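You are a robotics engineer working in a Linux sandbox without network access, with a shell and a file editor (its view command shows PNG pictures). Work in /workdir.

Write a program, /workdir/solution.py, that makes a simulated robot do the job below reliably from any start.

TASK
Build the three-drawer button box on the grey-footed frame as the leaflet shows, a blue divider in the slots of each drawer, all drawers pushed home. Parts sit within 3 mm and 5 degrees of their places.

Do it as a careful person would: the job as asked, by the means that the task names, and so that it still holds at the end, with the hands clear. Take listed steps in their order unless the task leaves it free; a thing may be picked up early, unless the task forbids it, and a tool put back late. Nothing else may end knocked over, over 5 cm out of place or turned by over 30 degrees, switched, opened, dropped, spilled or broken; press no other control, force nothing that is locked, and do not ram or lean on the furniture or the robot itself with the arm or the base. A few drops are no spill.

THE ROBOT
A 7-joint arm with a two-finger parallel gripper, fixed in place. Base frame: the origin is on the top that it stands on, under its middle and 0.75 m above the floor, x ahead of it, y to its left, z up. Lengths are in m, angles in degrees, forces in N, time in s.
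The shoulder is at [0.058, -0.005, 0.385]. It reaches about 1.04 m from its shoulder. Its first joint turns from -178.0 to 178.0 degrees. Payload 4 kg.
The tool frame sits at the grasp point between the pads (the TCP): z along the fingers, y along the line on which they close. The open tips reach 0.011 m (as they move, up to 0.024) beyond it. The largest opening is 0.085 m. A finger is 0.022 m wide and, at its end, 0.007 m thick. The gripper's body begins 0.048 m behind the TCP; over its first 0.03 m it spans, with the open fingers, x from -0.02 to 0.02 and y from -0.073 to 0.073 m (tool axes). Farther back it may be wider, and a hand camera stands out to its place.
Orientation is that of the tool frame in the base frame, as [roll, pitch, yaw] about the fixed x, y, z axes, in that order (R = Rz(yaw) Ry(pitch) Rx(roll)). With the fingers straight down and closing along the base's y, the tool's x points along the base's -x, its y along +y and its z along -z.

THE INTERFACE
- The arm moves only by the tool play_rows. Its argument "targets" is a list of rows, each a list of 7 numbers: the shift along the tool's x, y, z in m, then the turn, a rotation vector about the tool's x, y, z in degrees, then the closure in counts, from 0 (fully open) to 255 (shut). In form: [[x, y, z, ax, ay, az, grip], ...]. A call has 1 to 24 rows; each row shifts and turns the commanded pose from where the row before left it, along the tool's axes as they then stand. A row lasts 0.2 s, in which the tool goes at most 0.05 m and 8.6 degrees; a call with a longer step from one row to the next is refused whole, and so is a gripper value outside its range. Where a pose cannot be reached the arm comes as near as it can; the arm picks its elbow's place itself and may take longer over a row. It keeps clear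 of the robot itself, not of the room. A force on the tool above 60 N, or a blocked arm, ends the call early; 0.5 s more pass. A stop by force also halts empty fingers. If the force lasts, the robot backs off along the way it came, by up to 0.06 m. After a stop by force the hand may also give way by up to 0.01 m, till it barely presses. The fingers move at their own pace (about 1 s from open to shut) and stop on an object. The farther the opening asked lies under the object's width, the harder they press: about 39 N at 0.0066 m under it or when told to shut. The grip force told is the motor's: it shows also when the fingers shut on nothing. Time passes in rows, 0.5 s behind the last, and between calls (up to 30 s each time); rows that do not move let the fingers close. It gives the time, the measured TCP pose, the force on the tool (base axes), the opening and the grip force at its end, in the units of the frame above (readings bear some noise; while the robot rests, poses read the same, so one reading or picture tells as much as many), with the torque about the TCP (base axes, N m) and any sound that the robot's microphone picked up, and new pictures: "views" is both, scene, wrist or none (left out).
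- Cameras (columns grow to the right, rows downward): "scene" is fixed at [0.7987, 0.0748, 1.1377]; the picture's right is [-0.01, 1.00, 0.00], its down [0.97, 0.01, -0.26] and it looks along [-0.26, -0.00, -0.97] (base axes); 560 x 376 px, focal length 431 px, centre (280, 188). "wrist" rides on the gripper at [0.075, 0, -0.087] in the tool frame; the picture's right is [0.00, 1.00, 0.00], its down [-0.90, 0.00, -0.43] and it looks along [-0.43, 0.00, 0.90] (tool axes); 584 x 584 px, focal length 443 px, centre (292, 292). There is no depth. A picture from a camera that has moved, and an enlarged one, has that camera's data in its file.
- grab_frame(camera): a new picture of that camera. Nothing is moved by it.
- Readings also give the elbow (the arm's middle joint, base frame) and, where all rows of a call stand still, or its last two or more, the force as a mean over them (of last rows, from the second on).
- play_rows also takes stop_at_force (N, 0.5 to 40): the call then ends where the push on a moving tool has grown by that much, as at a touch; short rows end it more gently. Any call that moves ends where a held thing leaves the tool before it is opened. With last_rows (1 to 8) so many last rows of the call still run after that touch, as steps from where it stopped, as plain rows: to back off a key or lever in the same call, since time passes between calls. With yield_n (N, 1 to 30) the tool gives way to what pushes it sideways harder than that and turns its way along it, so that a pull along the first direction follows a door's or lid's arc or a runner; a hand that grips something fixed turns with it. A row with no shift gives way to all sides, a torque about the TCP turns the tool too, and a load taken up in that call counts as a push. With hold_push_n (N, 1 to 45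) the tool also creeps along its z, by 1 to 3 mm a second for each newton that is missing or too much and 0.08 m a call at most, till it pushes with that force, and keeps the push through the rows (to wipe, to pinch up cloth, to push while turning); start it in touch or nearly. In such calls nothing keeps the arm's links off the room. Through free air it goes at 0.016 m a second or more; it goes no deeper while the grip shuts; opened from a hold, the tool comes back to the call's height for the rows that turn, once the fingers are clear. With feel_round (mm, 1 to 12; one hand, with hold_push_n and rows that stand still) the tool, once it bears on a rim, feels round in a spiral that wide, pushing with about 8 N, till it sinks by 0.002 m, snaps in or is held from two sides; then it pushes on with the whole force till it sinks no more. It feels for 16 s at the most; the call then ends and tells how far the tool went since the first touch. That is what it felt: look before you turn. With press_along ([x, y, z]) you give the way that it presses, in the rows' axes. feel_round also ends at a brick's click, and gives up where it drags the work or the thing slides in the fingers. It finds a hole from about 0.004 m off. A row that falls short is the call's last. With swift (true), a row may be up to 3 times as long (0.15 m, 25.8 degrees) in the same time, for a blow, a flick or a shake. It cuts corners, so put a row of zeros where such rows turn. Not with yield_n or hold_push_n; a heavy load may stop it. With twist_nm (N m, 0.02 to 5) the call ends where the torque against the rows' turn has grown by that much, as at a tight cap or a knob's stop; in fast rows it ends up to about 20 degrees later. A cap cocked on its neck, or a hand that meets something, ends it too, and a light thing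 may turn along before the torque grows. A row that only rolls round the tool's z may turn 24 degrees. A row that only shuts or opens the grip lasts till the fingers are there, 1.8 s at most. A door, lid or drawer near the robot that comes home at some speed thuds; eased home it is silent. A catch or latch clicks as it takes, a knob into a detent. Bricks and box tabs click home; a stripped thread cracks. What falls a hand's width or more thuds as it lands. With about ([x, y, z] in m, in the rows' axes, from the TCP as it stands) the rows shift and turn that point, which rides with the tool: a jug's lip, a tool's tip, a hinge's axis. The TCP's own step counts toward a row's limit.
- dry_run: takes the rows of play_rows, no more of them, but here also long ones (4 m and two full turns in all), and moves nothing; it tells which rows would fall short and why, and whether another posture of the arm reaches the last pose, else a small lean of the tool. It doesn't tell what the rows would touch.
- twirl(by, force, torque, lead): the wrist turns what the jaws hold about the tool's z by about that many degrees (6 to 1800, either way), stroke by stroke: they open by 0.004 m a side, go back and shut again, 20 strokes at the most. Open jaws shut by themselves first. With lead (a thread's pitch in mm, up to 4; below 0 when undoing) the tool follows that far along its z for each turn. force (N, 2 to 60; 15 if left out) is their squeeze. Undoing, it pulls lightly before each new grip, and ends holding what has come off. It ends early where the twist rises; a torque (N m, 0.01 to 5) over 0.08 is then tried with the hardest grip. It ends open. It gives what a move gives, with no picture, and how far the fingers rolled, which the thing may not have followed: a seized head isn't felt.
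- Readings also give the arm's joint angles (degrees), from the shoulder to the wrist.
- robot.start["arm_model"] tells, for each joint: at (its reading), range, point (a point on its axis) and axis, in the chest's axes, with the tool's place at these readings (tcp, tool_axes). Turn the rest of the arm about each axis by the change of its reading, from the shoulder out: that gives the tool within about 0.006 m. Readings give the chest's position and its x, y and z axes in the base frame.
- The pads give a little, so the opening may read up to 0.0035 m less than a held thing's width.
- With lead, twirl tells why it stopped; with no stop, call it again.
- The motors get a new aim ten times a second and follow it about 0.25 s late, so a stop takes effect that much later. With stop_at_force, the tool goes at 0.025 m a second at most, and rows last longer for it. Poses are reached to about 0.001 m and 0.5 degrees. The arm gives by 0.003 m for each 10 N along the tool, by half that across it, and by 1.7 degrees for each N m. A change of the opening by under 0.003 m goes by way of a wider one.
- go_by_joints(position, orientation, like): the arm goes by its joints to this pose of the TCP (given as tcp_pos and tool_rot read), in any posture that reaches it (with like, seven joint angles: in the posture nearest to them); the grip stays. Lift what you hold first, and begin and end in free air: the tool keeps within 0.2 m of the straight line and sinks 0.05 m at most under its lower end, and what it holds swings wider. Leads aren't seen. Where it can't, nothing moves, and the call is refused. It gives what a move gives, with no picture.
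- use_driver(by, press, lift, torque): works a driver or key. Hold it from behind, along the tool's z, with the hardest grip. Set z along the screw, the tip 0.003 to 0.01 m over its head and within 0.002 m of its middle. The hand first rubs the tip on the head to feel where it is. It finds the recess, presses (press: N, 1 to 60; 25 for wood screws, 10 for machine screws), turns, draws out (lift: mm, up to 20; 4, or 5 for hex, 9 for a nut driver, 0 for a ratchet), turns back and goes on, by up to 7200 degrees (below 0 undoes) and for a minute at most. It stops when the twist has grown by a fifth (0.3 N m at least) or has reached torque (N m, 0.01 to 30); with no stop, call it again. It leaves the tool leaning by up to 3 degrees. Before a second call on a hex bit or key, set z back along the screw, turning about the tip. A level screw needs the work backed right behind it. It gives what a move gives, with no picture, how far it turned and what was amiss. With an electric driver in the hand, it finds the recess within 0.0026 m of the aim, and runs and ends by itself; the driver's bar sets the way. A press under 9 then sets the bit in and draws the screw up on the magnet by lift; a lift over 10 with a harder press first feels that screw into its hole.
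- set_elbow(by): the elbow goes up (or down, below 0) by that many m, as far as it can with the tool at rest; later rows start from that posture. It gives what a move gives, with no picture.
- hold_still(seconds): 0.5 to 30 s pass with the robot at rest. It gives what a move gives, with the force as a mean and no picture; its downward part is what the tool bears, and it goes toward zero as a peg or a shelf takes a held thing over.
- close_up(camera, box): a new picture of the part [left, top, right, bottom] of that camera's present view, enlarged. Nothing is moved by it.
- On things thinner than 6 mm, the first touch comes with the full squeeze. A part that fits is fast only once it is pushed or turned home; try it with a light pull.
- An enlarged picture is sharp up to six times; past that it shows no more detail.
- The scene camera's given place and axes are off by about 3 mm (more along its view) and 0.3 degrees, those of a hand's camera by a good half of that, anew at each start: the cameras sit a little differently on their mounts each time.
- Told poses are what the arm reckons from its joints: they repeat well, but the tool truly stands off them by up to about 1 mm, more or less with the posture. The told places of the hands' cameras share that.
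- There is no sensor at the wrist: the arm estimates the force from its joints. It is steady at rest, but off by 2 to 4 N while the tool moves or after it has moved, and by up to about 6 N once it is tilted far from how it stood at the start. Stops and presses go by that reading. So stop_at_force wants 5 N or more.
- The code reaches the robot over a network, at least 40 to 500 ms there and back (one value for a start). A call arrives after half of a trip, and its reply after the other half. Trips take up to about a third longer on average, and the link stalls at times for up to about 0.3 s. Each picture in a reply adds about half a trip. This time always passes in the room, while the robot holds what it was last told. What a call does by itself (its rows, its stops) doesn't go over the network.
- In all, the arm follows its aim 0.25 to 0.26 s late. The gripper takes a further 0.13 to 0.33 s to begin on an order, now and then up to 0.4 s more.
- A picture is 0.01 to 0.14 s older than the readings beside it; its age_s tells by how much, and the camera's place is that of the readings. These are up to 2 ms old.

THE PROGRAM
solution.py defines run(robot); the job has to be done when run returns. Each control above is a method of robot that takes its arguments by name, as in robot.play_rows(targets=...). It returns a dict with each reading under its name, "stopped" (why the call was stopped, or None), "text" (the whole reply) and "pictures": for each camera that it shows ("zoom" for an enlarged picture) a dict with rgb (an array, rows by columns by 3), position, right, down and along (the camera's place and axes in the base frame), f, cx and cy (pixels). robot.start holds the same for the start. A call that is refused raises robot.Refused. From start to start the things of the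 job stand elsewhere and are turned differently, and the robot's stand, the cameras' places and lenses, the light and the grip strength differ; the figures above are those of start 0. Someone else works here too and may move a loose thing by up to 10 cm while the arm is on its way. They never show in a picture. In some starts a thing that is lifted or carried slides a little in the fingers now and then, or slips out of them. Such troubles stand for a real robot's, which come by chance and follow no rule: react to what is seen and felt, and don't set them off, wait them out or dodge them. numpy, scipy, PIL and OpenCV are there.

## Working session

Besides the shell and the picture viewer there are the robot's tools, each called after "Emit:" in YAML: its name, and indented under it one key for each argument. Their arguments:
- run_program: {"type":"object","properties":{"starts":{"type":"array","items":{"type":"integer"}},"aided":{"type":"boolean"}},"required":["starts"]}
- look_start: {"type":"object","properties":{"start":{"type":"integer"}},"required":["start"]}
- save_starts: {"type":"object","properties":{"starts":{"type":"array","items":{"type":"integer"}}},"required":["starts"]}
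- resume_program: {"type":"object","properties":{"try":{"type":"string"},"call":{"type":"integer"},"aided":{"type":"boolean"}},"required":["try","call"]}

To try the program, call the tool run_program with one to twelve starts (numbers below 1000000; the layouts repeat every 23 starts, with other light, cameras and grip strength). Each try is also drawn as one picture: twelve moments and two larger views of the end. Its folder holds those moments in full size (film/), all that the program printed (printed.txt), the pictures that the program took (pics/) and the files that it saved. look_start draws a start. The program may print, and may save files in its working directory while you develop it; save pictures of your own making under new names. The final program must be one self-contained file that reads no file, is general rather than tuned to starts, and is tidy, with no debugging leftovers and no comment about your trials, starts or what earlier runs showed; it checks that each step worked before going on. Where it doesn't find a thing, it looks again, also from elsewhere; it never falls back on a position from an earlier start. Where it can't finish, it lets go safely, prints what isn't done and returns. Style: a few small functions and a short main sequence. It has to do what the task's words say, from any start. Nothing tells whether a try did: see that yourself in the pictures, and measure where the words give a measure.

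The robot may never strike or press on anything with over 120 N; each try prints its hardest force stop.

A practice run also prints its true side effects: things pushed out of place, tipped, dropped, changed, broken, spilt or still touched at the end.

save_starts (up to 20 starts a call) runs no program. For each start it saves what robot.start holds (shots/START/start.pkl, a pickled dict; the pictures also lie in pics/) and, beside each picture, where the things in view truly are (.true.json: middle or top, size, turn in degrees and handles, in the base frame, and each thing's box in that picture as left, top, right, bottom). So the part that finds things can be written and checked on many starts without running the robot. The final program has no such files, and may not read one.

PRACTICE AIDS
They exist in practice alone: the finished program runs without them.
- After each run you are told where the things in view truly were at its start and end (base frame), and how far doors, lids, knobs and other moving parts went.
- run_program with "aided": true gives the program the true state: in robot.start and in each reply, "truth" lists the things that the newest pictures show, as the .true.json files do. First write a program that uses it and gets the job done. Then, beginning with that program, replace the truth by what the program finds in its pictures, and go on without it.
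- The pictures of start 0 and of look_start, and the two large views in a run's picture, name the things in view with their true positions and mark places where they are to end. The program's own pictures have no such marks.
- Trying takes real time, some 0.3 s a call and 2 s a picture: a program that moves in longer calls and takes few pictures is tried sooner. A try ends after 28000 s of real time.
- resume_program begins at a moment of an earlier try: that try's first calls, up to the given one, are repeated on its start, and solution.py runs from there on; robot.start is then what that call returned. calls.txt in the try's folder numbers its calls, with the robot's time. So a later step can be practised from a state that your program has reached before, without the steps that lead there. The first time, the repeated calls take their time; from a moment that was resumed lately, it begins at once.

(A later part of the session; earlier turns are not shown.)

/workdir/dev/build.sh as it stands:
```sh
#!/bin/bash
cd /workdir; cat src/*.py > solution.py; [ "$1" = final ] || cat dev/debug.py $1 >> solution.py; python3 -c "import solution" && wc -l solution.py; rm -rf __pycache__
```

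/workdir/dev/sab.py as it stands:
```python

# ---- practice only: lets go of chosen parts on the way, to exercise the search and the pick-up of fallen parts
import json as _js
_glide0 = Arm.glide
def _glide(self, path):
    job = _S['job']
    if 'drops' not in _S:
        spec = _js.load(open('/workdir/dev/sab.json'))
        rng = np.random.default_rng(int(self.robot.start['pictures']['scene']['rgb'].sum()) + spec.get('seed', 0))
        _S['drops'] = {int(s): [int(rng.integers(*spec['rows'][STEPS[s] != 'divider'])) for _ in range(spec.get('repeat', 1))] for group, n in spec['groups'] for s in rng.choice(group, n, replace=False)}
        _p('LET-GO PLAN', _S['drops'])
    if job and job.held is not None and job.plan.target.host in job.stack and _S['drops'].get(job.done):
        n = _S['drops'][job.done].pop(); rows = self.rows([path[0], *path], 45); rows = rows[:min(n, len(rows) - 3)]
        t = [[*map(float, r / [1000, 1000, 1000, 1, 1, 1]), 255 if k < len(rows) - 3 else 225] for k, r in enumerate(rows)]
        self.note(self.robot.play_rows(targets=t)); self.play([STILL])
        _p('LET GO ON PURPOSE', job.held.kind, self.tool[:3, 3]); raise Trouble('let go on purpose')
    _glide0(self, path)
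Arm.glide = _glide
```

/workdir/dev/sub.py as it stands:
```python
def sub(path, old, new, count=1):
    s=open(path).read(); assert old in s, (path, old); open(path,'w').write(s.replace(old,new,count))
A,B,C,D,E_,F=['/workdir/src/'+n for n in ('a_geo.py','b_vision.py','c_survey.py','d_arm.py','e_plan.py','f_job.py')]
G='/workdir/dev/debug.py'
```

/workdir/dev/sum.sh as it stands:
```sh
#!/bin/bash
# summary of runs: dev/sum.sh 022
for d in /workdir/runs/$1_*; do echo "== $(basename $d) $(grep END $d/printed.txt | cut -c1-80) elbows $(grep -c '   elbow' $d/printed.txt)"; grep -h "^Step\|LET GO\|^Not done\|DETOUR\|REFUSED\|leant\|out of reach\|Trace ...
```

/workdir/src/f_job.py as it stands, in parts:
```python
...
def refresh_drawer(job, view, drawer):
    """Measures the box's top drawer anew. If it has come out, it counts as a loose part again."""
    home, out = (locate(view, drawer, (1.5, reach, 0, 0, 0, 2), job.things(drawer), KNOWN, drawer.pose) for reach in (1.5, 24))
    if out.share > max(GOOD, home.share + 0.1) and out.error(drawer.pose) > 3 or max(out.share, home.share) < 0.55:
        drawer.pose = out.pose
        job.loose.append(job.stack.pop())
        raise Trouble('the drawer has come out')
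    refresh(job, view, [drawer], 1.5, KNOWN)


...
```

```bash
cd /workdir && python3 - <<'EOF'
exec(open('/workdir/dev/sub.py').read())
sub(F, "or max(out.share, home.share) < 0.55:", "or 0 < max(out.share, home.share) < 0.55:")
EOF
grep -h -A3 "left the tool" runs/0[12]*/printed.txt runs/032*/printed.txt | grep "STOP\|recover" | cut -c1-200 | head -60; echo '{"groups":[[[0,2,3,5,6,8],2],[[1,4,7],1]],"rows":[[7,15],[7,20]],"repeat":1}' > dev/sab.json; dev/build.sh dev/sab.py
```

```text
[  42.6 c19]    STOP stopped in row 11: the held thing left the tool; the command [-1.5, 0.7, 0.0] [0.5016, 0.1291, 0.1361] [20.6, 41.3, 6.8, 103.1, -7.8, 36.4, -35.3]
[ 118.5 c58]    STOP stopped in row 7: the held thing left the tool; the commande [0.7, 0.7, -0.5] [0.5638, 0.2677, 0.1249] [16.5, 55.4, -23.2, 77.4, 25.7, 52.9, 72.5]
[ 141.1 c48]    STOP stopped in row 7: the held thing left the tool; the commande [-1.7, 0.9, -0.8] [0.5206, 0.1364, 0.137] [9.4, 43.6, -10.4, 98.6, 10.7, 38.9, 7.9]
[ 355.8 c155]    STOP stopped in row 7: the held thing left the tool; the commande [-1.8, 0.6, -0.4] [0.6033, 0.3222, 0.1864] [36.6, 55.7, 15.4, 58.9, -14.8, 67.5, -55.7]
[ 184.2 c90]    STOP stopped in row 17: the held thing left the tool; the command [-0.7, -1.7, 0.2] [0.4015, 0.1961, 0.1958] [28.6, 29.3, 0.3, 112.3, -2.7, 39.8, -41.0]
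[ 259.1 c125]    STOP stopped in row 9: the held thing left the tool; the commande [-0.7, -2.4, -1.8] [0.5644, 0.2922, 0.1866] [14.2, 53.6, -34.3, 72.7, 32.5, 63.0, 80.4]
[ 561.2 c257]    STOP stopped in row 7: the held thing left the tool; the commande [-1.6, -2.2, -0.3] [0.2208, -0.2802, 0.2186] [-50.1, 18.9, 13.4, 125.7, -8.2, 35.7, 15.4]
[ 561.2 c257] recover put_back False w 0.0
[  46.1 c24]    STOP stopped in row 8: the held thing left the tool; the commande [-0.1, 0.9, 0.6] [0.3921, 0.4112, 0.1359] [45.8, 47.7, -7.0, 88.1, 4.8, 44.6, 86.8]
[  46.1 c24] recover put_back False w 0.0
[ 161.6 c84]    STOP stopped in row 10: the held thing left the tool; the command [-0.3, -1.6, -1.9] [0.4303, -0.031, 0.1325] [0.7, 35.1, 7.6, 120.9, -10.1, 24.4, -5.8]
[ 161.6 c84] recover put_back False w 0.0
[ 602.4 c322]    STOP stopped in row 7: the held thing left the tool; the commande [0.3, -1.3, 0.5] [0.2022, -0.2717, 0.2201] [-29.8, 19.7, 40.8, 129.0, -20.7, 37.1, -6.8]
[ 602.4 c322] recover put_back False w 0.0
[  43.0 c22]    STOP stopped in row 7: the held thing left the tool; the commande [0.9, -1.1, -0.2] [0.3688, 0.4248, 0.1341] [52.7, 47.4, -1.7, 88.6, 1.3, 44.5, -49.1]
[  43.0 c22] recover put_back False w 0.0
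[ 425.8 c245]    STOP stopped in row 13: the held thing left the tool; the command [1.4, -1.2, -0.9] [0.4536, 0.7058, 0.2411] [52.1, 65.0, 15.4, 45.1, -63.3, 60.8, -92.2]
[ 733.4 c270]    STOP stopped in row 11: the held thing left the tool; the command [0.0, -3.8, -3.2] [0.443, 0.2128, 0.181] [24.2, 34.0, -6.5, 107.3, 5.7, 37.7, 13.0]
[ 733.4 c270] recover put_back True w 0.0
[ 757.4 c285]    STOP stopped in row 2: the held thing left the tool; the commande [-1.0, 0.4, 0.0] [0.4561, 0.23, 0.0642] [24.4, 50.2, -8.4, 104.6, 14.9, 25.9, 18.1]
[ 646.8 c259]    STOP stopped in row 15: the held thing left the tool; the command [2.7, 0.8, 5.8] [0.4611, 0.2315, 0.1024] [-10.5, 56.4, -17.3, 114.1, -71.2, 32.5, 158.8]
[ 194.8 c107]    STOP stopped in row 7: the held thing left the tool; the commande [0.1, 0.1, -0.1] [0.4976, 0.0029, 0.1957] [9.6, 33.2, 14.3, 105.1, -12.3, 43.7, -42.5]
[ 194.8 c107] recover put_back False w 0.0
[ 494.1 c272]    STOP stopped in row 10: the held thing left the tool; the command [-1.1, 0.8, -1.0] [0.5512, 0.3115, 0.218] [36.8, 46.4, 8.9, 71.9, -7.3, 62.4, 18.0]
1525 solution.py
```

Emit:
run_program:
  starts: [1,4,8,10,14,19]

```text
start 1: the program ran to its end; ended at 1358 s after 699 calls; force stops 0; side effects: none; picture: runs/033_start1/film.png
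truly, at the start (base frame, m): grey-footed drawer frame middle [0.436, 0.053, 0.033], turned 73.0 degrees; white drawer frame middle [0.24, 0.14, 0.029], turned -22.0 degrees; white drawer frame middle [0.398, -0.147, 0.029], turned 79.0 degrees; white top tray middle [0.208, -0.122, 0.013], turned 109.0 degrees; frosted drawer middle [0.607, 0.013, 0.022], turned 175.0 degrees; blue divider middle [0.705, 0.048, 0.025], turned 0.0 degrees; frosted drawer middle [0.632, -0.165, 0.022], turned 81.0 degrees; blue divider middle [0.745, 0.048, 0.025], turned 0.0 degrees; frosted drawer middle [0.909, -0.061, 0.022], turned 72.0 degrees; blue divider middle [0.785, 0.048, 0.025], turned 0.0 degrees
truly, at the end (base frame, m): grey-footed drawer frame middle [0.431, 0.105, 0.033], turned 76.0 degrees; white drawer frame middle [0.432, 0.104, 0.137], turned 76.0 degrees; white drawer frame middle [0.432, 0.104, 0.087], turned 76.0 degrees; white top tray middle [0.432, 0.104, 0.171], turned 76.0 degrees; frosted drawer middle [0.442, 0.101, 0.084], turned 76.0 degrees; frosted drawer middle [0.442, 0.101, 0.034], turned 76.0 degrees; frosted drawer middle [0.442, 0.101, 0.134], turned 76.0 degrees; blue divider middle [0.433, 0.103, 0.134], turned -105.0 degrees; leaflet middle [0.595, 0.314, 0.133], turned 6.0 degrees
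1. ] yaw -70.62 tilt -0.33,0.17
[1299.2 c664] insert tray pull 0 misses 0 w 2.7 joints [-40.7  48.1  -2.4 135.2 -34.   11.7   2.5]
[1302.5 c665]    TEXT ['heard: thud']
[1303.7 c666] LET GO ON PURPOSE tray [369.9  16.1 221.5]
Step 9: let go on purpose
[1303.7 c666] recover put_back False w 0.0
[1306.0 c668] attempt 8 tray
[1306.0 c668] survey {'tray': 1}
[1310.1 c672]    v293 identify tray share 0.87 surplus 99 blue 0.00 n 250 [297.8   7.5  -0.3] yaw 106.09 tilt 0.11,0.38
[1310.1 c672] fetch tray [297.8   7.5   0. ] yaw 106.09 tilt 0.00,0.00 at [-58.   -3.6  34. ] down [-0.2 -0.1 -1. ] roll 0 w 3 dip 0 cost 3.9 joints [  1.3   4.7  14.8 112.8 -17.5  67.  -70. ]
[1322.4 c677]    v294 sight tray share 0.94 n 357 d [ 0.3 -0.5 -0.4] [0.0, -0.16, -0.12] [298.2   7.9  -0.4] yaw 105.97 tilt 0.16,0.00
[1322.4 c677]    fetch error tray 0.8 [ 0.3 -0.5 -0.4] [ 0.  -0.2 -0.1]
[1328.9 c679]    ease 84 left [-0.5 -0.4  0.4] [-0.1 -0.2 -0.1] F [-2.0, 1.6, 0.4]
[1331.1 c681]    v295 fetch tray share 0.83 n 120 d [-0. -0. -0.] [0.12, -0.0, 0.06] [298.2   8.4  -0.2] yaw 105.86 tilt 0.30,0.00
[1331.1 c681]    v295 fetch tray share 0.92 n 121 d [-0.2 -0.   0.1] [-0.33, -0.36, 0.05] [297.8   8.1  -0.6] yaw 105.89 tilt -0.04,0.36
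[1332.6 c682] insert tray pull 0 misses 0 w 4.1 joints [ -2.8  48.2   2.4 127.9  10.6  18.2  10. ]
[1338.4 c685]    v296 in_hand tray share 0.94 n 121 d [ 0.  -0.1  0. ] [-0.62, -0.0, 0.06]  
[1338.4 c685]    v296 sight frame share 0.91 n 194 d [0.2 0.4 0. ] [-0.03, -0.04, 0.19] [431.3 104.6 107.3] yaw 75.81 tilt 0.20,0.04
[1342.2 c688]    v297 in_hand tray share 0.96 n 121 d [0. 0. 0.] [0.13, -0.0, -0.02]  
[1348.2 c692]    STOP stopped in row 7: the force on the tool changed by as much a [-0.4, 2.5, 1.2] [0.421, 0.0471, 0.1913] [3.2, 34.2, 0.4, 106.2, -6.6, 53.7, -12.4]
[1348.2 c692]    ease 14 left [ 0.3 -0.3 -1.6] [-0.1  0.3 -0. ] F [-0.4, 2.5, 1.2]
[1349.0 c693]    v298 in_hand tray share 0.94 n 121 d [0. 0. 0.] [0.08, -0.0, 0.0]  
[1349.0 c693]    insert error tray 1.3 [0.3 0.5 0.7] [ 0.3 -0.1 -0.1]
[1349.0 c693] let_go [430.9 104.8 158. ] yaw 75.75 tilt 0.34,0.36 joints [  3.1  34.2   0.4 106.2  -6.6  53.7 -12.4] ideal [  3.7  34.5   0.  105.7   0.   53.7 -18. ]
[1354.8 c697]    v299 sight tray share 0.94 n 392 d [-0.  -0.5 -0.6] [-0.1, -0.05, -0.14] [431.3 104.6 157.4] yaw 75.61 tilt 0.38,0.27
[1354.8 c697]    in_place error tray 0.5 [ 0.2 -0.   0.1] [ 0.1 -0.  -0.2]
[1354.8 c697] recover put_back True w 20.1
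[1357.7 c699] END real 1827 done 9

start 4: the program ran to its end; ended at 736 s after 385 calls; force stops 0; side effects: none; picture: runs/033_start4/film.png
truly, at the start (base frame, m): grey-footed drawer frame middle [0.392, 0.12, 0.033], turned -108.0 degrees; white drawer frame middle [0.268, -0.062, 0.029], turned 17.0 degrees; white drawer frame middle [0.437, -0.124, 0.029], turned 44.0 degrees; white top tray middle [0.146, -0.268, 0.013], turned -76.0 degrees; frosted drawer middle [0.493, 0.265, 0.022], turned 50.0 degrees; blue divider middle [0.606, 0.32, 0.025], turned 45.0 degrees; frosted drawer middle [0.653, 0.133, 0.022], turned 52.0 degrees; blue divider middle [0.634, 0.349, 0.025], turned 45.0 degrees; frosted drawer middle [0.789, 0.265, 0.022], turned 100.0 degrees; blue divider middle [0.663, 0.377, 0.025], turned 45.0 degrees
truly, at the end (base frame, m): grey-footed drawer frame middle [0.394, 0.118, 0.033], turned -108.0 degrees; white drawer frame middle [0.393, 0.119, 0.137], turned -108.0 degrees; white drawer frame middle [0.392, 0.119, 0.087], turned -108.0 degrees; white top tray middle [0.393, 0.119, 0.171], turned -108.0 degrees; frosted drawer middle [0.383, 0.123, 0.134], turned -108.0 degrees; leaflet middle [0.293, 0.393, 0.133], turned 48.0 degrees
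 joints [ 36.   30.3  22.7 123.1 -23.3  30.9 -14.4] ideal [ 20.1  29.5   0.  121.9   0.   28.8 -38.7]
[ 694.7 c358]    v72 sight divider share 1.00 n 121 d [ 0.3 -0.2 -1.7] [0.01, -0.04, -0.19] [392.4 120.1 114.4] yaw -108.66 tilt -0.57,0.01
[ 694.7 c358]    v72 refresh drawer share 0.92 n 238 d [-0.1  0.2 -0.2] [-0.04, 0.04, -0.05] [391.8 119.8 111.5] yaw -108.37 tilt -0.00,-0.17
[ 694.7 c358]    in_place error divider 0.6 [-0.2  0.3 -0.1] [-0.   0.1 -0.2]
[ 694.7 c358] attempt 8 tray
[ 694.7 c358] fetch tray [ 142.1 -266.3    0. ] yaw 103.64 tilt 0.00,0.00 at [-58.   0.  32.] down [ 0. -0. -1.] roll 0 w 3 dip 0 cost 2.0 joints [ 37.7   6.4  33.  131.1  -5.7  43.9 -19.2]
[ 703.0 c363]    v73 sight tray share 0.98 n 345 d [-2.4 -3.1 -0.6] [0.06, -0.01, 0.28] [ 145.7 -267.9   -0.6] yaw 103.92 tilt 0.01,0.06
[ 703.0 c363]    fetch error tray 4.4 [-2.4 -3.1 -0.6] [ 0.1 -0.   0.3]
[ 707.4 c365]    ease 36 left [ 0.2 -0.2 -0.3] [-0.2 -0.1  0.1] F [0.8, 0.1, 0.9]
[ 709.5 c367]    v74 fetch tray share 0.97 n 122 d [-0.  -0.1 -0. ] [0.26, -0.0, -0.04] [ 145.5 -267.8   -0.2] yaw 104.04 tilt 0.46,0.16
[ 709.5 c367]    v74 fetch tray share 0.98 n 122 d [-0.1 -0.1 -0. ] [-0.06, -0.07, 0.11] [ 145.4 -267.8   -0.3] yaw 103.93 tilt 0.40,0.22
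[ 711.0 c368] insert tray pull 0 misses 0 w 4.0 joints [-72.8  46.6   0.5 127.3  -2.8   6.3  89.9]
[ 720.2 c373]    v75 in_hand tray share 0.93 n 122 d [-0.1 -0.   4.4] [-0.16, -0.19, -0.01] SLID 
[ 720.2 c373]    v75 sight frame share 0.95 n 159 d [ 0.1 -0.2 -0.3] [-0.11, 0.04, -0.06] [392.1 118.8 107.1] yaw -108.39 tilt 0.03,-0.20
[ 724.1 c376]    v76 in_hand tray share 1.00 n 122 d [0. 0. 0.] [0.0, 0.0, 0.01]  
[ 724.1 c376]    v76 refresh frame share 0.54 n 67 d [ 0.2 -0.4 -0. ] [0.01, -0.01, -0.01] [391.7 118.8 107.1] yaw -108.39 tilt 0.04,-0.19
[ 727.4 c378]    ease 14 left [ 0.   0.2 -0.6] [-0.2  0.  -0.1] F [0.6, 0.5, 1.5]
[ 728.2 c379]    v77 in_hand tray share 0.92 n 122 d [0.  0.1 0. ] [0.17, -0.0, -0.06]  
[ 728.2 c379]    insert error tray 0.6 [-0.1 -0.1 -0.1] [ 0.  -0.3 -0. ]
[ 728.2 c379] let_go [392.4 118.7 157.1] yaw 71.59 tilt 0.32,0.21 joints [  9.7  22.5  -1.9 127.    1.4  30.5 -31.1] ideal [ 12.3  22.7   0.  126.6   0.   30.6 -30.7]
[ 733.5 c383]    v78 sight tray share 0.86 n 320 d [ 0.1 -0.1  0.4] [-0.09, 0.03, 0.11] [392.5 118.7 157.5] yaw 71.70 tilt 0.29,0.12
[ 733.5 c383]    in_place error tray 0.5 [ 0.  -0.2  0.3] [-0.  -0.   0.1]
[ 733.5 c383] recover put_back True w 18.7
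[ 736.1 c385] END real 900 done 9

start 8: the program ran to its end; ended at 615 s after 321 calls; force stops 0; side effects: none; picture: runs/033_start8/film.png
truly, at the start (base frame, m): grey-footed drawer frame middle [0.537, 0.243, 0.033], turned -172.0 degrees; white drawer frame middle [0.767, 0.118, 0.029], turned 156.0 degrees; white drawer frame middle [0.569, 0.411, 0.029], turned -81.0 degrees; white top tray middle [0.794, 0.375, 0.013], turned -138.0 degrees; frosted drawer middle [0.37, 0.176, 0.022], turned 90.0 degrees; blue divider middle [0.245, 0.202, 0.025], turned 180.0 degrees; frosted drawer middle [0.35, 0.372, 0.022], turned -68.0 degrees; blue divider middle [0.205, 0.202, 0.025], turned 180.0 degrees; frosted drawer middle [0.096, 0.368, 0.022], turned -75.0 degrees; blue divider middle [0.165, 0.202, 0.025], turned 180.0 degrees
truly, at the end (base frame, m): grey-footed drawer frame middle [0.537, 0.243, 0.033], turned -172.0 degrees; white drawer frame middle [0.537, 0.245, 0.087], turned -172.0 degrees; white drawer frame middle [0.537, 0.245, 0.137], turned -172.0 degrees; white top tray middle [0.537, 0.245, 0.171], turned -172.0 degrees; frosted drawer middle [0.536, 0.254, 0.134], turned -172.0 degrees; frosted drawer middle [0.536, 0.255, 0.034], turned -172.0 degrees; frosted drawer middle [0.536, 0.255, 0.084], turned -171.0 degrees; blue divider middle [0.537, 0.245, 0.134], turned -171.0 degrees; leaflet middle [0.414, -0.067, 0.133], turned -168.0 degrees
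0.3] [0.1 0.1 0.2]
[ 558.8 c288] let_go [537.  245.  114.8] yaw 8.46 tilt -0.09,0.05 joints [ 38.3  46.9  19.1  86.5 -17.9  49.7 -94.7] ideal [  27.7   46.6    0.    85.     0.    48.5 -109.2]
[ 565.2 c292]    v71 sight divider share 1.00 n 125 d [-0.3  0.1 -0.5] [-0.0, 0.12, 0.02] [536.6 245.  114.3] yaw 8.48 tilt -0.21,0.05
[ 565.2 c292]    v71 refresh drawer share 0.91 n 197 d [-0.4  0.3  0.1] [-0.02, -0.06, 0.24] [536.9 245.4 111.6] yaw -171.50 tilt 0.07,0.06
[ 565.2 c292]    in_place error divider 0.5 [-0.2 -0.4 -0.1] [0.  0.1 0. ]
[ 565.2 c292] attempt 8 tray
[ 565.2 c292] fetch tray [794.  374.4  -0.5] yaw 42.43 tilt 0.02,-0.20 at [-7.  58.5 34.3] down [ 0.4  0.3 -0.9] roll 0 w 3 dip 0 cost 3.7 joints [  35.8   54.3   20.9   49.4  -16.9   78.7 -101.3]
[ 575.6 c297]    v72 sight tray share 0.95 n 320 d [0.2 0.  0.1] [0.05, 0.11, -0.03] [794.1 374.6  -0.4] yaw 42.39 tilt -0.09,-0.15
[ 575.6 c297]    fetch error tray 0.4 [0.2 0.  0.1] [ 0.1  0.1 -0. ]
[ 580.3 c299]    ease 35 left [0.1 0.4 0.6] [-0.2 -0.1  0. ] F [0.3, 2.7, 0.4]
[ 582.8 c301]    v73 fetch tray share 0.93 n 142 d [-0.   0.2 -0. ] [1.04, -0.0, 0.59] [794.3 375.4   0.1] yaw 42.41 tilt -0.09,0.85
[ 582.8 c301]    v73 fetch tray share 0.99 n 142 d [-0.6 -0.   0.2] [-0.22, -0.04, -0.29] [794.2 375.2  -0. ] yaw 42.55 tilt -0.13,0.52
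[ 584.5 c302] insert tray pull 0 misses 0 w 2.8 joints [ 23.6  73.4 -12.1  54.1   6.7  24.2  13. ]
[ 592.2 c305]    elbow [71.6, 20.4, 34.4, 127.3, 28.9, 11.6, -60.4]
[ 594.3 c307]    v74 in_hand tray share 1.00 n 142 d [-0.  0. -0.] [0.08, -0.0, 0.08]  
[ 594.3 c307]    v74 sight frame share 0.95 n 164 d [-0.4  0.5 -0.1] [-0.02, 0.19, -0.02] [537.2 244.2 107.2] yaw -171.68 tilt -0.23,0.18
[ 598.9 c310]    v75 in_hand tray share 0.97 n 141 d [ 0.2 -0.  -0.6] [-0.13, -0.38, -0.06] SLID 
[ 605.1 c314]    ease 14 left [ 0.3  0.1 -2.7] [-0.2 -0.1  0.2] F [0.3, 2.6, 5.5]
[ 606.0 c315]    v76 in_hand tray share 0.99 n 142 d [-0. -0. -0.] [0.2, -0.0, 0.18]  
[ 606.0 c315]    insert error tray 1.9 [-0.1  0.2  1.4] [ 0.3 -0.1  0.2]
[ 606.0 c315] let_go [536.8 244.6 158.7] yaw 8.50 tilt 0.29,0.14 joints [ 59.9  37.7  24.7 112.6  23.3   7.4 -57.1] ideal [ 43.2  36.5   0.  111.1   0.    6.6 -34.7]
[ 612.4 c319]    v77 sight tray share 0.92 n 292 d [ 0.1 -0.2 -1. ] [-0.24, 0.33, -0.1] [537.  244.4 157.6] yaw 8.41 tilt -0.05,-0.10
[ 612.4 c319]    in_place error tray 0.5 [ 0.1 -0.   0.4] [0.  0.1 0.1]
[ 612.4 c319] recover put_back True w 18.1
[ 615.4 c321] END real 757 done 9

start 10: the program ran to its end; ended at 727 s after 357 calls; force stops 0; side effects: none; picture: runs/033_start10/film.png
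truly, at the start (base frame, m): grey-footed drawer frame middle [0.38, 0.095, 0.033], turned 18.0 degrees; white drawer frame middle [0.241, -0.051, 0.029], turned 62.0 degrees; white drawer frame middle [0.443, -0.124, 0.029], turned 54.0 degrees; white top tray middle [0.126, -0.308, 0.013], turned -107.0 degrees; frosted drawer middle [0.494, 0.222, 0.022], turned 40.0 degrees; blue divider middle [0.606, 0.32, 0.025], turned 45.0 degrees; frosted drawer middle [0.563, 0.005, 0.022], turned -160.0 degrees; blue divider middle [0.634, 0.349, 0.025], turned 45.0 degrees; frosted drawer middle [0.724, 0.214, 0.022], turned -53.0 degrees; blue divider middle [0.662, 0.377, 0.025], turned 45.0 degrees
truly, at the end (base frame, m): grey-footed drawer frame middle [0.38, 0.096, 0.033], turned 18.0 degrees; white drawer frame middle [0.381, 0.095, 0.137], turned 18.0 degrees; white drawer frame middle [0.381, 0.095, 0.087], turned 18.0 degrees; white top tray middle [0.381, 0.095, 0.171], turned 18.0 degrees; frosted drawer middle [0.384, 0.085, 0.084], turned 18.0 degrees; frosted drawer middle [0.385, 0.086, 0.134], turned 18.0 degrees; frosted drawer middle [0.384, 0.085, 0.034], turned 18.0 degrees; leaflet middle [0.396, 0.413, 0.133], turned 47.0 degrees
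.0, -0.37] [ 125.6 -308.7   -0.7] yaw -106.33 tilt 0.14,0.16
[ 663.9 c322]    v70 fetch tray share 1.00 n 111 d [ 0.2 -0.1  0. ] [-0.1, 0.01, 0.09] [ 125.6 -308.9   -0.6] yaw -106.42 tilt 0.15,0.06
[ 665.6 c323] insert tray pull 0 misses 0 w 2.7 joints [-65.6  46.9   5.  125.9 -23.3   7.9 -14.5]
[ 670.8 c324]    TEXT ['heard: thud']
[ 672.1 c325] LET GO ON PURPOSE tray [341.7  28.7 217.7]
Step 9: let go on purpose
[ 672.1 c325] recover put_back False w 0.0
[ 674.5 c327] attempt 8 tray
[ 674.5 c327] survey {'tray': 1}
[ 678.8 c331]    v72 identify tray share 0.92 surplus 190 blue 0.00 n 410 [301.9 -75.6  -0.2] yaw -17.23 tilt 0.12,-0.04
[ 678.8 c331] fetch tray [301.9 -75.6   0. ] yaw -17.23 tilt -0.00,0.00 at [58.  0. 32.] down [-0.  0. -1.] roll 0 w 3 dip 0 cost 2.0 joints [ -8.7   0.3 -14.5 115.9   0.4  63.4  -9.8]
[ 691.7 c335]    v73 sight tray share 0.98 n 342 d [-1.3 -0.6 -0.4] [-0.1, 0.28, -0.12] [300.5 -75.7  -0.4] yaw -17.35 tilt -0.28,-0.10
[ 691.7 c335]    fetch error tray 1.7 [-1.3 -0.6 -0.4] [-0.1  0.3 -0.1]
[ 696.4 c337]    ease 35 left [0.3 0.3 0.4] [ 0.3 -0.1 -0.3] F [1.1, -0.5, -1.1]
[ 698.8 c339]    v74 fetch tray share 0.93 n 142 d [-0.   0.1 -0. ] [0.43, -0.0, -0.16] [300.2 -76.1  -0.6] yaw -16.94 tilt -0.07,-0.10
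[ 698.8 c339]    v74 fetch tray share 0.95 n 142 d [ 0.   0.  -0.1] [0.02, -0.18, -0.02] [300.2 -76.   -0.6] yaw -16.93 tilt -0.05,0.08
[ 700.5 c340] insert tray pull 0 misses 0 w 4.0 joints [-16.8  46.4   0.7 132.2  -8.8   1.9 -81. ]
[ 706.5 c343]    v75 in_hand tray share 0.96 n 142 d [ 0. -0.  0.] [-0.08, -0.0, -0.01]  
[ 706.5 c343]    v75 sight frame share 0.94 n 152 d [-0.1  0.1 -0.3] [-0.1, 0.06, 0.07] [381.1  95.  107.1] yaw 18.23 tilt -0.02,0.02
[ 710.8 c346]    v76 in_hand tray share 0.99 n 142 d [-0. -0. -0.] [0.07, -0.0, 0.0]  
[ 717.0 c350]    ease 14 left [-0.  -0.2 -1.2] [-0.1  0.   0.2] F [1.1, -0.7, 1.6]
[ 717.9 c351]    v77 in_hand tray share 0.98 n 142 d [-0.  0.  0.] [-0.03, -0.0, -0.0]  
[ 717.9 c351]    insert error tray 0.8 [-0.  -0.2  0.2] [ 0.1 -0.   0.3]
[ 717.9 c351] let_go [381.2  94.9 157.3] yaw 18.58 tilt 0.01,0.08 joints [ 13.1  29.8  -4.9 113.6   4.4  37.2 -92.6] ideal [ 17.5  29.9   0.  113.2   0.   37.3 -89.1]
[ 724.1 c355]    v78 sight tray share 0.95 n 311 d [-0.1  0.3  0. ] [-0.17, 0.37, -0.02] [381.   95.1 157.3] yaw 18.56 tilt -0.36,-0.09
[ 724.1 c355]    in_place error tray 0.7 [-0.1  0.2  0.2] [-0.1  0.1  0.3]
[ 724.1 c355] recover put_back True w 18.9
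[ 727.1 c357] END real 916 done 9

start 14: the program ran to its end; ended at 874 s after 446 calls; force stops 0; side effects: none; picture: runs/033_start14/film.png
truly, at the start (base frame, m): grey-footed drawer frame middle [0.256, 0.29, 0.033], turned -104.0 degrees; white drawer frame middle [0.227, 0.08, 0.029], turned 76.0 degrees; white drawer frame middle [0.44, 0.237, 0.029], turned -15.0 degrees; white top tray middle [0.465, -0.052, 0.013], turned 94.0 degrees; frosted drawer middle [0.273, 0.492, 0.022], turned -70.0 degrees; blue divider middle [0.252, 0.605, 0.025], turned 90.0 degrees; frosted drawer middle [0.455, 0.573, 0.022], turned -83.0 degrees; blue divider middle [0.252, 0.645, 0.025], turned 90.0 degrees; frosted drawer middle [0.215, 0.789, 0.022], turned -53.0 degrees; blue divider middle [0.252, 0.685, 0.025], turned 90.0 degrees; leaflet middle [-0.008, 0.458, 0.133], turned 77.0 degrees
truly, at the end (base frame, m): grey-footed drawer frame middle [0.258, 0.29, 0.033], turned -103.0 degrees; white drawer frame middle [0.257, 0.29, 0.137], turned -103.0 degrees; white drawer frame middle [0.257, 0.29, 0.087], turned -103.0 degrees; white top tray middle [0.257, 0.289, 0.171], turned -103.0 degrees; frosted drawer middle [0.247, 0.292, 0.134], turned -103.0 degrees; leaflet middle [-0.008, 0.458, 0.133], turned 77.0 degrees
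[465.2 -52.5  -0.6] yaw -86.25 tilt 0.25,-0.08
[ 817.4 c412] insert tray pull 0 misses 0 w 2.9 joints [  4.6  52.6  16.3 103.3 -28.   27.9 -55.7]
[ 821.6 c413]    TEXT ['heard: thud']
[ 822.8 c414] LET GO ON PURPOSE tray [398.4 107.  217.9]
Step 9: let go on purpose
[ 822.8 c414] recover put_back False w 0.0
[ 825.0 c416] attempt 8 tray
[ 825.0 c416] survey {'tray': 1}
[ 829.1 c420]    v85 identify tray share 0.95 surplus 221 blue 0.00 n 448 [380.8  43.7  -0.8] yaw 171.78 tilt -0.22,0.09
[ 829.1 c420] fetch tray [380.8  43.7   0. ] yaw 171.78 tilt 0.00,0.00 at [  0.  -58.5  32. ] down [-0. -0. -1.] roll 0 w 3 dip 0 cost 1.6 joints [ 22.8   9.4   6.4 105.6  -1.2  64.9 -28.2]
[ 839.3 c423]    v86 sight tray share 0.94 n 309 d [ 1.  -0.2 -0.5] [0.02, 0.17, 0.02] [379.8  44.1  -0.5] yaw 171.80 tilt -0.17,0.02
[ 839.3 c423]    fetch error tray 1.3 [ 1.  -0.2 -0.5] [0.  0.2 0. ]
[ 843.8 c425]    ease 35 left [-0.3  0.1 -0.1] [-0.1 -0.   0.1] F [0.4, 1.1, 0.0]
[ 846.0 c427]    v87 fetch tray share 0.95 n 149 d [-0.  -0.2 -0. ] [-0.35, -0.0, 0.13] [379.8  44.1  -0.2] yaw 171.77 tilt -0.17,0.25
[ 846.0 c427]    v87 fetch tray share 1.00 n 151 d [-0.3  0.1  0.3] [0.24, -0.05, -0.14] [379.7  44.2  -0.7] yaw 171.91 tilt -0.11,0.01
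[ 847.6 c428] insert tray pull 0 misses 0 w 2.9 joints [ 17.9  46.7   1.4 126.7  -9.9   6.5 -15.3]
[ 855.2 c432]    v88 in_hand tray share 0.93 n 149 d [0.  0.1 0. ] [0.08, 0.0, -0.07]  
[ 855.2 c432]    v88 sight frame share 0.81 n 137 d [ 0.   0.2 -0.1] [0.0, -0.07, -0.08] [256.4 289.6 107.3] yaw -103.33 tilt 0.06,-0.16
[ 859.1 c435]    v89 in_hand tray share 0.98 n 149 d [0. 0. 0.] [0.09, -0.0, 0.02]  
[ 859.1 c435]    v89 refresh frame share 0.80 n 76 d [-0.2  0.2  0. ] [-0.01, 0.02, 0.04] [256.6 289.7 107.3] yaw -103.29 tilt 0.03,-0.17
[ 865.0 c439]    ease 15 left [-0.1  0.2 -0.9] [ 0.  -0.1 -0.1] F [-1.9, 0.7, 3.9]
[ 865.9 c440]    v90 in_hand tray share 1.00 n 149 d [-0.  -0.   0.2] [0.05, 0.35, -0.04] SLID 
[ 865.9 c440]    insert error tray 0.9 [-0.   0.1 -0.3] [-0.   0.4 -0.1]
[ 865.9 c440] let_go [256.6 289.6 157. ] yaw -103.41 tilt -0.36,-0.20 joints [ 53.2  25.3 -15.2 124.4  12.   31.6  -0.8] ideal [ 65.2  24.6   0.  124.    0.   31.3  11.3]
[ 871.3 c444]    v91 sight tray share 0.89 n 319 d [-0.2  0.3  0.6] [0.07, -0.19, -0.03] [257.  289.7 157.6] yaw -103.43 tilt -0.17,-0.13
[ 871.3 c444]    in_place error tray 0.6 [-0.1  0.4  0.3] [ 0.   0.1 -0.1]
[ 871.3 c444] recover put_back True w 18.0
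[ 874.1 c446] END real 1043 done 9

start 19: the program ran to its end; ended at 371 s after 138 calls; force stops 0; side effects: none; picture: runs/033_start19/film.png
truly, at the start (base frame, m): grey-footed drawer frame middle [0.328, 0.04, 0.033], turned -108.0 degrees; white drawer frame middle [0.537, -0.04, 0.029], turned 167.0 degrees; white drawer frame middle [0.387, -0.184, 0.029], turned -141.0 degrees; white top tray middle [0.143, -0.244, 0.013], turned 152.0 degrees; frosted drawer middle [0.564, 0.224, 0.022], turned 46.0 degrees; blue divider middle [0.606, 0.32, 0.025], turned 45.0 degrees; frosted drawer middle [0.691, 0.068, 0.022], turned 118.0 degrees; blue divider middle [0.634, 0.349, 0.025], turned 45.0 degrees; frosted drawer middle [0.811, 0.244, 0.022], turned 125.0 degrees; blue divider middle [0.663, 0.377, 0.025], turned 45.0 degrees; leaflet middle [0.281, 0.377, 0.133], turned 48.0 degrees
truly, at the end (base frame, m): grey-footed drawer frame middle [0.328, 0.04, 0.033], turned -108.0 degrees; white drawer frame middle [0.537, -0.04, 0.029], turned 167.0 degrees; white drawer frame middle [0.387, -0.184, 0.029], turned -141.0 degrees; white top tray middle [0.143, -0.244, 0.013], turned 152.0 degrees; frosted drawer middle [0.518, 0.261, 0.022], turned 45.0 degrees; blue divider middle [0.606, 0.32, 0.025], turned 45.0 degrees; frosted drawer middle [0.691, 0.068, 0.022], turned 118.0 degrees; blue divider middle [0.634, 0.349, 0.025], turned 45.0 degrees; frosted drawer middle [0.125, -0.468, 0.022], turned 0.0 degrees; blue divider middle [0.663, 0.377, 0.025], turned 45.0 degrees
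 -459.6   -0.6] yaw 0.00 tilt -0.19,-0.03
[ 343.3 c127]    fetch error drawer 0.4 [ 0.1  0.2 -0. ] [ 0.  -0.   0.1]
[ 345.1 c128]    STOP stopped in row 4: the arm was blocked (hand on something out [-1.4, -0.9, 0.4] [0.1107, -0.4639, 0.1067] [-96.9, 50.9, 9.1, 100.9, -50.8, 49.7, -35.5]
[ 345.1 c128]    TEXT ['the wrist leant on something, up to 67 N']
Step 1: stopped in row 4: the arm was blocked (hand on something outside); the commanded pose is now the measured one
[ 345.1 c128] recover put_back False w 18.0
[ 346.2 c129] attempt 0 drawer
[ 346.2 c129] fetch drawer [ 124.1 -459.6   -0.6] yaw 0.00 tilt -0.19,-0.03 at [ 27.  -56.5  52.3] down [ 0.5 -0.  -0.9] roll 0 w 3 dip 0 cost 5.6 joints [-96.9  50.9   9.  100.9 -50.8  49.7 -35.5]
[ 354.1 c130]    TEXT ['the wrist leant on something, up to 37 N']
[ 355.5 c131]    TEXT ['the wrist leant on something, up to 51 N']
[ 356.4 c132]    TEXT ['the wrist leant on something, up to 52 N']
[ 356.4 c132]    v34 sight drawer share 0.88 n 461 d [-0.1  0.1  0.2] [0.06, 0.08, 0.01] [ 124.  -459.5   -0.4] yaw 0.01 tilt -0.27,0.03
[ 356.4 c132]    fetch error drawer 0.4 [-0.1  0.1  0.2] [0.1 0.1 0. ]
[ 358.2 c133]    STOP stopped in row 4: the arm was blocked (hand on something out [-1.6, -0.1, 0.3] [0.1114, -0.4637, 0.1073] [-96.9, 50.9, 9.1, 100.9, -50.9, 49.8, -35.6]
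[ 358.2 c133]    TEXT ['the wrist leant on something, up to 66 N']
Step 1: stopped in row 4: the arm was blocked (hand on something outside); the commanded pose is now the measured one
[ 358.2 c133] recover put_back False w 18.0
[ 359.3 c134] attempt 0 drawer
[ 359.3 c134] fetch drawer [ 124.  -459.5   -0.4] yaw 0.01 tilt -0.27,0.03 at [ 27.  -56.5  52.3] down [ 0.5  0.  -0.9] roll 0 w 3 dip 0 cost 5.6 joints [-96.9  50.9   9.1 100.9 -50.9  49.8 -35.6]
[ 367.4 c135]    TEXT ['the wrist leant on something, up to 32 N']
[ 368.5 c136]    STOP stopped in row 3: the arm was blocked (hand on something out [-0.5, -1.5, 0.1] [0.1102, -0.4608, 0.1069] [-96.6, 50.9, 9.5, 100.9, -50.5, 50.2, -36.0]
[ 368.5 c136]    TEXT ['the wrist leant on something, up to 68 N']
Step 1: stopped in row 3: the arm was blocked (hand on something outside); the commanded pose is now the measured one
[ 368.5 c136] recover put_back True w 18.0
[ 369.6 c137]    TEXT ['the wrist leant on something, up to 9 N']
[ 371.1 c138]    TEXT ['the wrist leant on something, up to 8 N']
Not done: drawer, divider, frame, drawer, divider, frame, drawer, divider, tray
[ 371.1 c138] END real 563 done 0
```

```bash
cd /workdir; dev/sum.sh 033
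```

```text
== 033_start1 [1357.7 c699] END real 1827 done 9 elbows 8
[   1.1 c2] REFUSED go_by_joints it found no way there; nothing moved
[  48.9 c27] LET GO ON PURPOSE drawer [454.7  54.1 133.6]
Step 1: let go on purpose
Step 1: the fingers met something on the way to the drawer
Step 1: the fingers met something on the way to the drawer
Step 1: the fingers met something on the way to the drawer
Step 1: the fingers met something on the way to the drawer
Step 1: the drawer lies otherwise than it seemed
Step 1: the fingers did not close on the drawer as they should
[ 198.7 c94] REFUSED go_by_joints it found no way there; nothing moved
[ 222.4 c111] REFUSED go_by_joints it found no way there; nothing moved
Step 1: the base is not where it was
Step 1: the drawer has moved in the fingers
Step 1: the drawer is not where it was
Step 1: the drawer is not where it was
[ 520.5 c250] REFUSED go_by_joints it found no way there; nothing moved
[ 544.1 c266] REFUSED go_by_joints it found no way there; nothing moved
Step 1: the drawer did not go home
Step 1: the drawer did not go home
Step 1: the drawer did not go home
[1048.1 c543] fetch drawer [900.1 -58.5  -2. ] yaw 72.12 tilt -0.24,-0.02 at [-53.5   7.   46.3] down [ 0.5 -0.2 -0.9] roll 0 w 3 dip 0 cost 4.9 DETOUR to [531. -52.   0.] yaw 90.00 tilt 0.00,0.00
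[1164.8 c595] LET GO ON PURPOSE divider [526.5  88.  238.6]
Step 8: let go on purpose
[1171.2 c601] fetch divider [609.8  70.6   4.1] yaw 104.02 tilt -57.30,-0.03 at [-20.3   0.   19. ] down [-0.  0. -1.] roll 0 w 38 dip 0 cost 11.7 DETOUR to [744.4  33.7  22.7] yaw 57.13 tilt -57.30,0.09
[1203.5 c614] fetch divider [744.4  33.7  22.7] yaw 57.13 tilt -57.30,0.09 at [-0.  -3.6 55. ] down [ 0.3  0.7 -0.7] roll 0 w 3 dip 16 cost 10.6 DETOUR to [540. -52.   0.] yaw 0.00 tilt 0.00,0.00
[1303.7 c666] LET GO ON PURPOSE tray [369.9  16.1 221.5]
Step 9: let go on purpose
== 033_start10 [ 727.1 c357] END real 916 done 9 elbows 9
[ 197.9 c99] LET GO ON PURPOSE drawer [451.6 140.7 194.2]
Step 4: let go on purpose
[ 284.9 c143] LET GO ON PURPOSE divider [542.6 255.2 186.2]
Step 5: let go on purpose
[ 395.4 c205] fetch drawer [566.9  -3.5  -0.3] yaw -159.43 tilt -0.11,0.24 at [24.  56.5 44. ] down [ 0. -0. -1.] roll 0 w 3 dip 0 cost 2.8 DETOUR to [ 467. -116.    0.] yaw 90.00 tilt 0.00,0.00
[ 503.8 c250] fetch divider [502.3 217.4   3.4] yaw 159.32 tilt -57.30,0.10 at [-20.3   0.   19. ] down [-0.  0. -1.] roll 0 w 38 dip 0 cost 11.5 DETOUR to [611.7 324.5  23.3] yaw -160.99 tilt -57.30,-0.09
[ 544.9 c268] fetch divider [611.7 324.5  23.3] yaw -160.99 tilt -57.30,-0.09 at [ 0.  0. 53.] down [ 0.5  0.5 -0.7] roll 0 w 3 dip 16 cost 9.4 DETOUR to [540.  -4.   0.] yaw -135.00 tilt 0.00,0.00
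[ 672.1 c325] LET GO ON PURPOSE tray [341.7  28.7 217.7]
Step 9: let go on purpose
== 033_start14 [ 874.1 c446] END real 1043 done 9 elbows 14
Step 1: the drawer has moved in the fingers
Step 1: the fingers did not close on the drawer as they should
[ 146.7 c77] LET GO ON PURPOSE divider [253.2 395.7 137.9]
Step 2: let go on purpose
[ 270.9 c151] LET GO ON PURPOSE drawer [345.9 441.2 183. ]
Step 4: let go on purpose
[ 466.2 c256] fetch divider [229.3 467.8   2.7] yaw 110.25 tilt -57.30,-0.02 at [-20.3   0.   19. ] down [-0.  0. -1.] roll 0 w 38 dip 0 cost 10.5 DETOUR to [252.4 611.6  22.3] yaw -116.75 tilt -57.29,-0.15
[ 501.8 c270] fetch divider [252.4 611.6  22.3] yaw -116.75 tilt -57.29,-0.15 at [ 0.  0. 53.] down [-0.   0.7 -0.7] roll 0 w 3 dip 16 cost 9.4 DETOUR to [428. 300.   0.] yaw 0.00 tilt 0.00,0.00
Step 8: the divider is not where it was
[ 552.5 c294] fetch divider [391.8 300.3   1.9] yaw -67.52 tilt -57.30,-0.19 at [-20.3   0.   19. ] down [ 0. -0. -1.] roll 0 w 38 dip 0 cost 10.6 DETOUR to [252.2 613.5  22.8] yaw -160.51 tilt -57.30,-0.14
[ 596.8 c310] fetch divider [252.2 613.5  22.8] yaw -160.51 tilt -57.30,-0.14 at [ 0.  0. 53.] down [-0.   0.7 -0.7] roll 0 w 3 dip 16 cost 9.5 DETOUR to [428. 300.   0.] yaw 0.00 tilt 0.00,0.00
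Step 8: the divider lies otherwise than it seemed
[ 649.7 c330] fetch divider [423.2 296.5   2. ] yaw -148.43 tilt 57.30,-0.02 at [20.3 -0.  19. ] down [ 0.  0. -1.] roll 0 w 38 dip 0 cost 10.6 DETOUR to [252.1 613.7  22.8] yaw 28.61 tilt 57.30,0.20
[ 703.7 c354] fetch divider [252.1 613.7  22.8] yaw 28.61 tilt 57.30,0.20 at [ 0.  0. 53.] down [-0.   0.7 -0.7] roll 0 w 3 dip 16 cost 9.5 DETOUR to [428. 300.   0.] yaw 90.00 tilt 0.00,0.00
[ 822.8 c414] LET GO ON PURPOSE tray [398.4 107.  217.9]
Step 9: let go on purpose
== 033_start19 [ 371.1 c138] END real 563 done 0 elbows 3
Step 1: the fingers did not close on the drawer as they should
[  65.3 c34] fetch drawer [805.9 239.8  -1.7] yaw 125.14 tilt -0.12,0.07 at [53.5  3.6 46. ] down [ 0.2  0.1 -1. ] roll 0 w 3 dip 0 cost 8.0 DETOUR to [ 124. -459.    0.] yaw 0.00 tilt 0.00,0.00
[ 149.2 c52]    TEXT ['the wrist leant on something, up to 20 N']
[ 150.5 c53]    TEXT ['the wrist leant on something, up to 51 N']
[ 151.4 c54]    TEXT ['the wrist leant on something, up to 51 N']
[ 153.3 c55]    TEXT ['the wrist leant on something, up to 67 N']
Step 1: stopped in row 4: the arm was blocked (hand on something outside)
[ 161.7 c57]    TEXT ['the wrist leant on something, up to 37 N']
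[ 163.0 c58]    TEXT ['the wrist leant on something, up to 54 N']
[ 163.9 c59]    TEXT ['the wrist leant on something, up to 42 N']
[ 165.7 c60]    TEXT ['the wrist leant on something, up to 64 N']
Step 1: stopped in row 4: the arm was blocked (hand on something outside)
[ 166.8 c61]    TEXT ['the wrist leant on something, up to 4 N']
[ 174.6 c62]    TEXT ['the wrist leant on something, up to 14 N']
[ 175.9 c63]    TEXT ['the wrist leant on something, up to 33 N']
[ 176.8 c64]    TEXT ['the wrist leant on something, up to 33 N']
[ 178.7 c65]    TEXT ['the wrist leant on something, up to 79 N']
Step 1: stopped in row 4: the arm was blocked (hand on something outside)
[ 179.8 c66]    TEXT ['the wrist leant on something, up to 6 N']
[ 187.2 c67]    TEXT ['the wrist leant on something, up to 27 N']
[ 188.6 c68]    TEXT ['the wrist leant on something, up to 59 N']
[ 189.5 c69]    TEXT ['the wrist leant on something, up to 60 N']
[ 191.2 c70]    TEXT ['the wrist leant on something, up to 70 N']
Step 1: stopped in row 3: the arm was blocked (hand on something outside)
[ 200.4 c72]    TEXT ['the wrist leant on something, up to 16 N']
[ 201.7 c73]    TEXT ['the wrist leant on something, up to 53 N']
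[ 202.6 c74]    TEXT ['the wrist leant on something, up to 53 N']
[ 204.4 c75]    TEXT ['the wrist leant on something, up to 89 N']
Step 1: stopped in row 4: the arm was blocked (hand on something outside)
[ 213.4 c77]    TEXT ['the wrist leant on something, up to 17 N']
[ 214.7 c78]    TEXT ['the wrist leant on something, up to 44 N']
[ 215.6 c79]    TEXT ['the wrist leant on something, up to 44 N']
[ 217.4 c80]    TEXT ['the wrist leant on something, up to 66 N']
Step 1: stopped in row 4: the arm was blocked (hand on something outside)
[ 218.5 c81]    TEXT ['the wrist leant on something, up to 4 N']
[ 226.3 c82]    TEXT ['the wrist leant on something, up to 27 N']
[ 227.6 c83]    TEXT ['the wrist leant on something, up to 37 N']
[ 228.5 c84]    TEXT ['the wrist leant on something, up to 37 N']
[ 230.4 c85]    TEXT ['the wrist leant on something, up to 61 N']
Step 1: stopped in row 4: the arm was blocked (hand on something outside)
[ 231.5 c86]    TEXT ['the wrist leant on something, up to 4 N']
[ 239.3 c87]    TEXT ['the wrist leant on something, up to 28 N']
[ 240.6 c88]    TEXT ['the wrist leant on something, up to 59 N']
[ 241.6 c89]    TEXT ['the wrist leant on something, up to 59 N']
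[ 243.3 c90]    TEXT ['the wrist leant on something, up to 72 N']
Step 1: stopped in row 4: the arm was blocked (hand on something outside)
[ 252.0 c92]    TEXT ['the wrist leant on something, up to 38 N']
[ 253.3 c93]    TEXT ['the wrist leant on something, up to 46 N']
[ 254.3 c94]    TEXT ['the wrist leant on something, up to 32 N']
[ 256.1 c95]    TEXT ['the wrist leant on something, up to 57 N']
Step 1: stopped in row 4: the arm was blocked (hand on something outside)
[ 264.6 c97]    TEXT ['the wrist leant on something, up to 18 N']
[ 265.9 c98]    TEXT ['the wrist leant on something, up to 47 N']
[ 266.8 c99]    TEXT ['the wrist leant on something, up to 53 N']
[ 268.6 c100]    TEXT ['the wrist leant on something, up to 61 N']
Step 1: stopped in row 4: the arm was blocked (hand on something outside)
[ 277.6 c102]    TEXT ['the wrist leant on something, up to 25 N']
[ 279.0 c103]    TEXT ['the wrist leant on something, up to 40 N']
[ 279.9 c104]    TEXT ['the wrist leant on something, up to 34 N']
[ 282.5 c105]    TEXT ['the wrist leant on something, up to 70 N']
Step 1: stopped in row 4: the arm was blocked
[ 290.8 c107]    TEXT ['the wrist leant on something, up to 27 N']
[ 292.2 c108]    TEXT ['the wrist leant on something, up to 61 N']
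Step 1: stopped in row 3: the arm was blocked (hand on something outside)
[ 301.1 c110]    TEXT ['the wrist leant on something, up to 40 N']
[ 302.4 c111]    TEXT ['the wrist leant on something, up to 52 N']
[ 303.3 c112]    TEXT ['the wrist leant on something, up to 51 N']
[ 305.2 c113]    TEXT ['the wrist leant on something, up to 67 N']
Step 1: stopped in row 4: the arm was blocked
[ 314.4 c115]    TEXT ['the wrist leant on something, up to 29 N']
[ 315.8 c116]    TEXT ['the wrist leant on something, up to 54 N']
[ 316.7 c117]    TEXT ['the wrist leant on something, up to 54 N']
[ 318.5 c118]    TEXT ['the wrist leant on something, up to 64 N']
Step 1: stopped in row 4: the arm was blocked (hand on something outside)
[ 327.9 c120]    TEXT ['the wrist leant on something, up to 34 N']
[ 329.2 c121]    TEXT ['the wrist leant on something, up to 43 N']
[ 330.1 c122]    TEXT ['the wrist leant on something, up to 42 N']
[ 331.9 c123]    TEXT ['the wrist leant on something, up to 65 N']
Step 1: stopped in row 4: the arm was blocked (hand on something outside)
[ 341.1 c125]    TEXT ['the wrist leant on something, up to 29 N']
[ 342.4 c126]    TEXT ['the wrist leant on something, up to 54 N']
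[ 343.3 c127]    TEXT ['the wrist leant on something, up to 54 N']
[ 345.1 c128]    TEXT ['the wrist leant on something, up to 67 N']
Step 1: stopped in row 4: the arm was blocked (hand on something outside)
[ 354.1 c130]    TEXT ['the wrist leant on something, up to 37 N']
[ 355.5 c131]    TEXT ['the wrist leant on something, up to 51 N']
[ 356.4 c132]    TEXT ['the wrist leant on something, up to 52 N']
[ 358.2 c133]    TEXT ['the wrist leant on something, up to 66 N']
Step 1: stopped in row 4: the arm was blocked (hand on something outside)
[ 367.4 c135]    TEXT ['the wrist leant on something, up to 32 N']
[ 368.5 c136]    TEXT ['the wrist leant on something, up to 68 N']
Step 1: stopped in row 3: the arm was blocked (hand on something outside)
[ 369.6 c137]    TEXT ['the wrist leant on something, up to 9 N']
[ 371.1 c138]    TEXT ['the wrist leant on something, up to 8 N']
Not done: drawer, divider, frame, drawer, divider, frame, drawer, divider, tray
== 033_start4 [ 736.1 c385] END real 900 done 9 elbows 11
Step 3: the frame has moved in the fingers
[ 260.0 c138] LET GO ON PURPOSE drawer [453.3 157.  196. ]
Step 4: let go on purpose
[ 344.1 c183] LET GO ON PURPOSE divider [542.6 261.1 186. ]
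Step 5: let go on purpose
[ 441.1 c241] fetch drawer [783.  264.9  -1.1] yaw 99.75 tilt 0.01,-0.31 at [-53.5   3.6  46. ] down [ 0.3  0.  -1. ] roll 0 w 3 dip 0 cost 5.3 DETOUR to [533.6  37.6   0. ] yaw 135.00 tilt 0.00,0.00
[ 502.6 c268] LET GO ON PURPOSE drawer [514.3 108.6 232. ]
Step 7: let go on purpose
[ 558.6 c299] fetch divider [562.5 274.2   3.4] yaw 77.28 tilt -57.30,-0.09 at [-20.3   0.   19. ] down [ 0.  0. -1.] roll 0 w 38 dip 0 cost 11.5 DETOUR to [614.  327.1  21.6] yaw 83.40 tilt -57.30,-0.08
[ 595.6 c315] fetch divider [614.  327.1  21.6] yaw 83.40 tilt -57.30,-0.08 at [-0.  -3.6 55. ] down [ 0.7  0.3 -0.7] roll 0 w 3 dip 16 cost 10.6 DETOUR to [540.  60.   0.] yaw 0.00 tilt 0.00,0.00
== 033_start8 [ 615.4 c321] END real 757 done 9 elbows 4
[ 142.3 c72] LET GO ON PURPOSE frame [608.7 200.4 131.1]
Step 3: let go on purpose
[ 226.0 c116] LET GO ON PURPOSE drawer [253.8 284.8 182.7]
Step 4: let go on purpose
[ 450.4 c234] LET GO ON PURPOSE divider [317.  257.8 237.4]
Step 8: let go on purpose
[ 457.2 c240] fetch divider [299.4 203.3   6.2] yaw 154.24 tilt -56.31,9.54 at [-22.3  -3.6  19. ] down [-0.3  0.3 -0.9] roll 0 w 38 dip 0 cost 11.9 DETOUR to [205.  215.8  23.5] yaw 160.86 tilt -57.30,0.18
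[ 491.0 c254] fetch divider [205.  215.8  23.5] yaw 160.86 tilt -57.30,0.18 at [ 0.  0. 53.] down [-0.  -0.7 -0.7] roll 0 w 3 dip 16 cost 9.6 DETOUR to [364. 364.   0.] yaw 135.00 tilt 0.00,0.00
```

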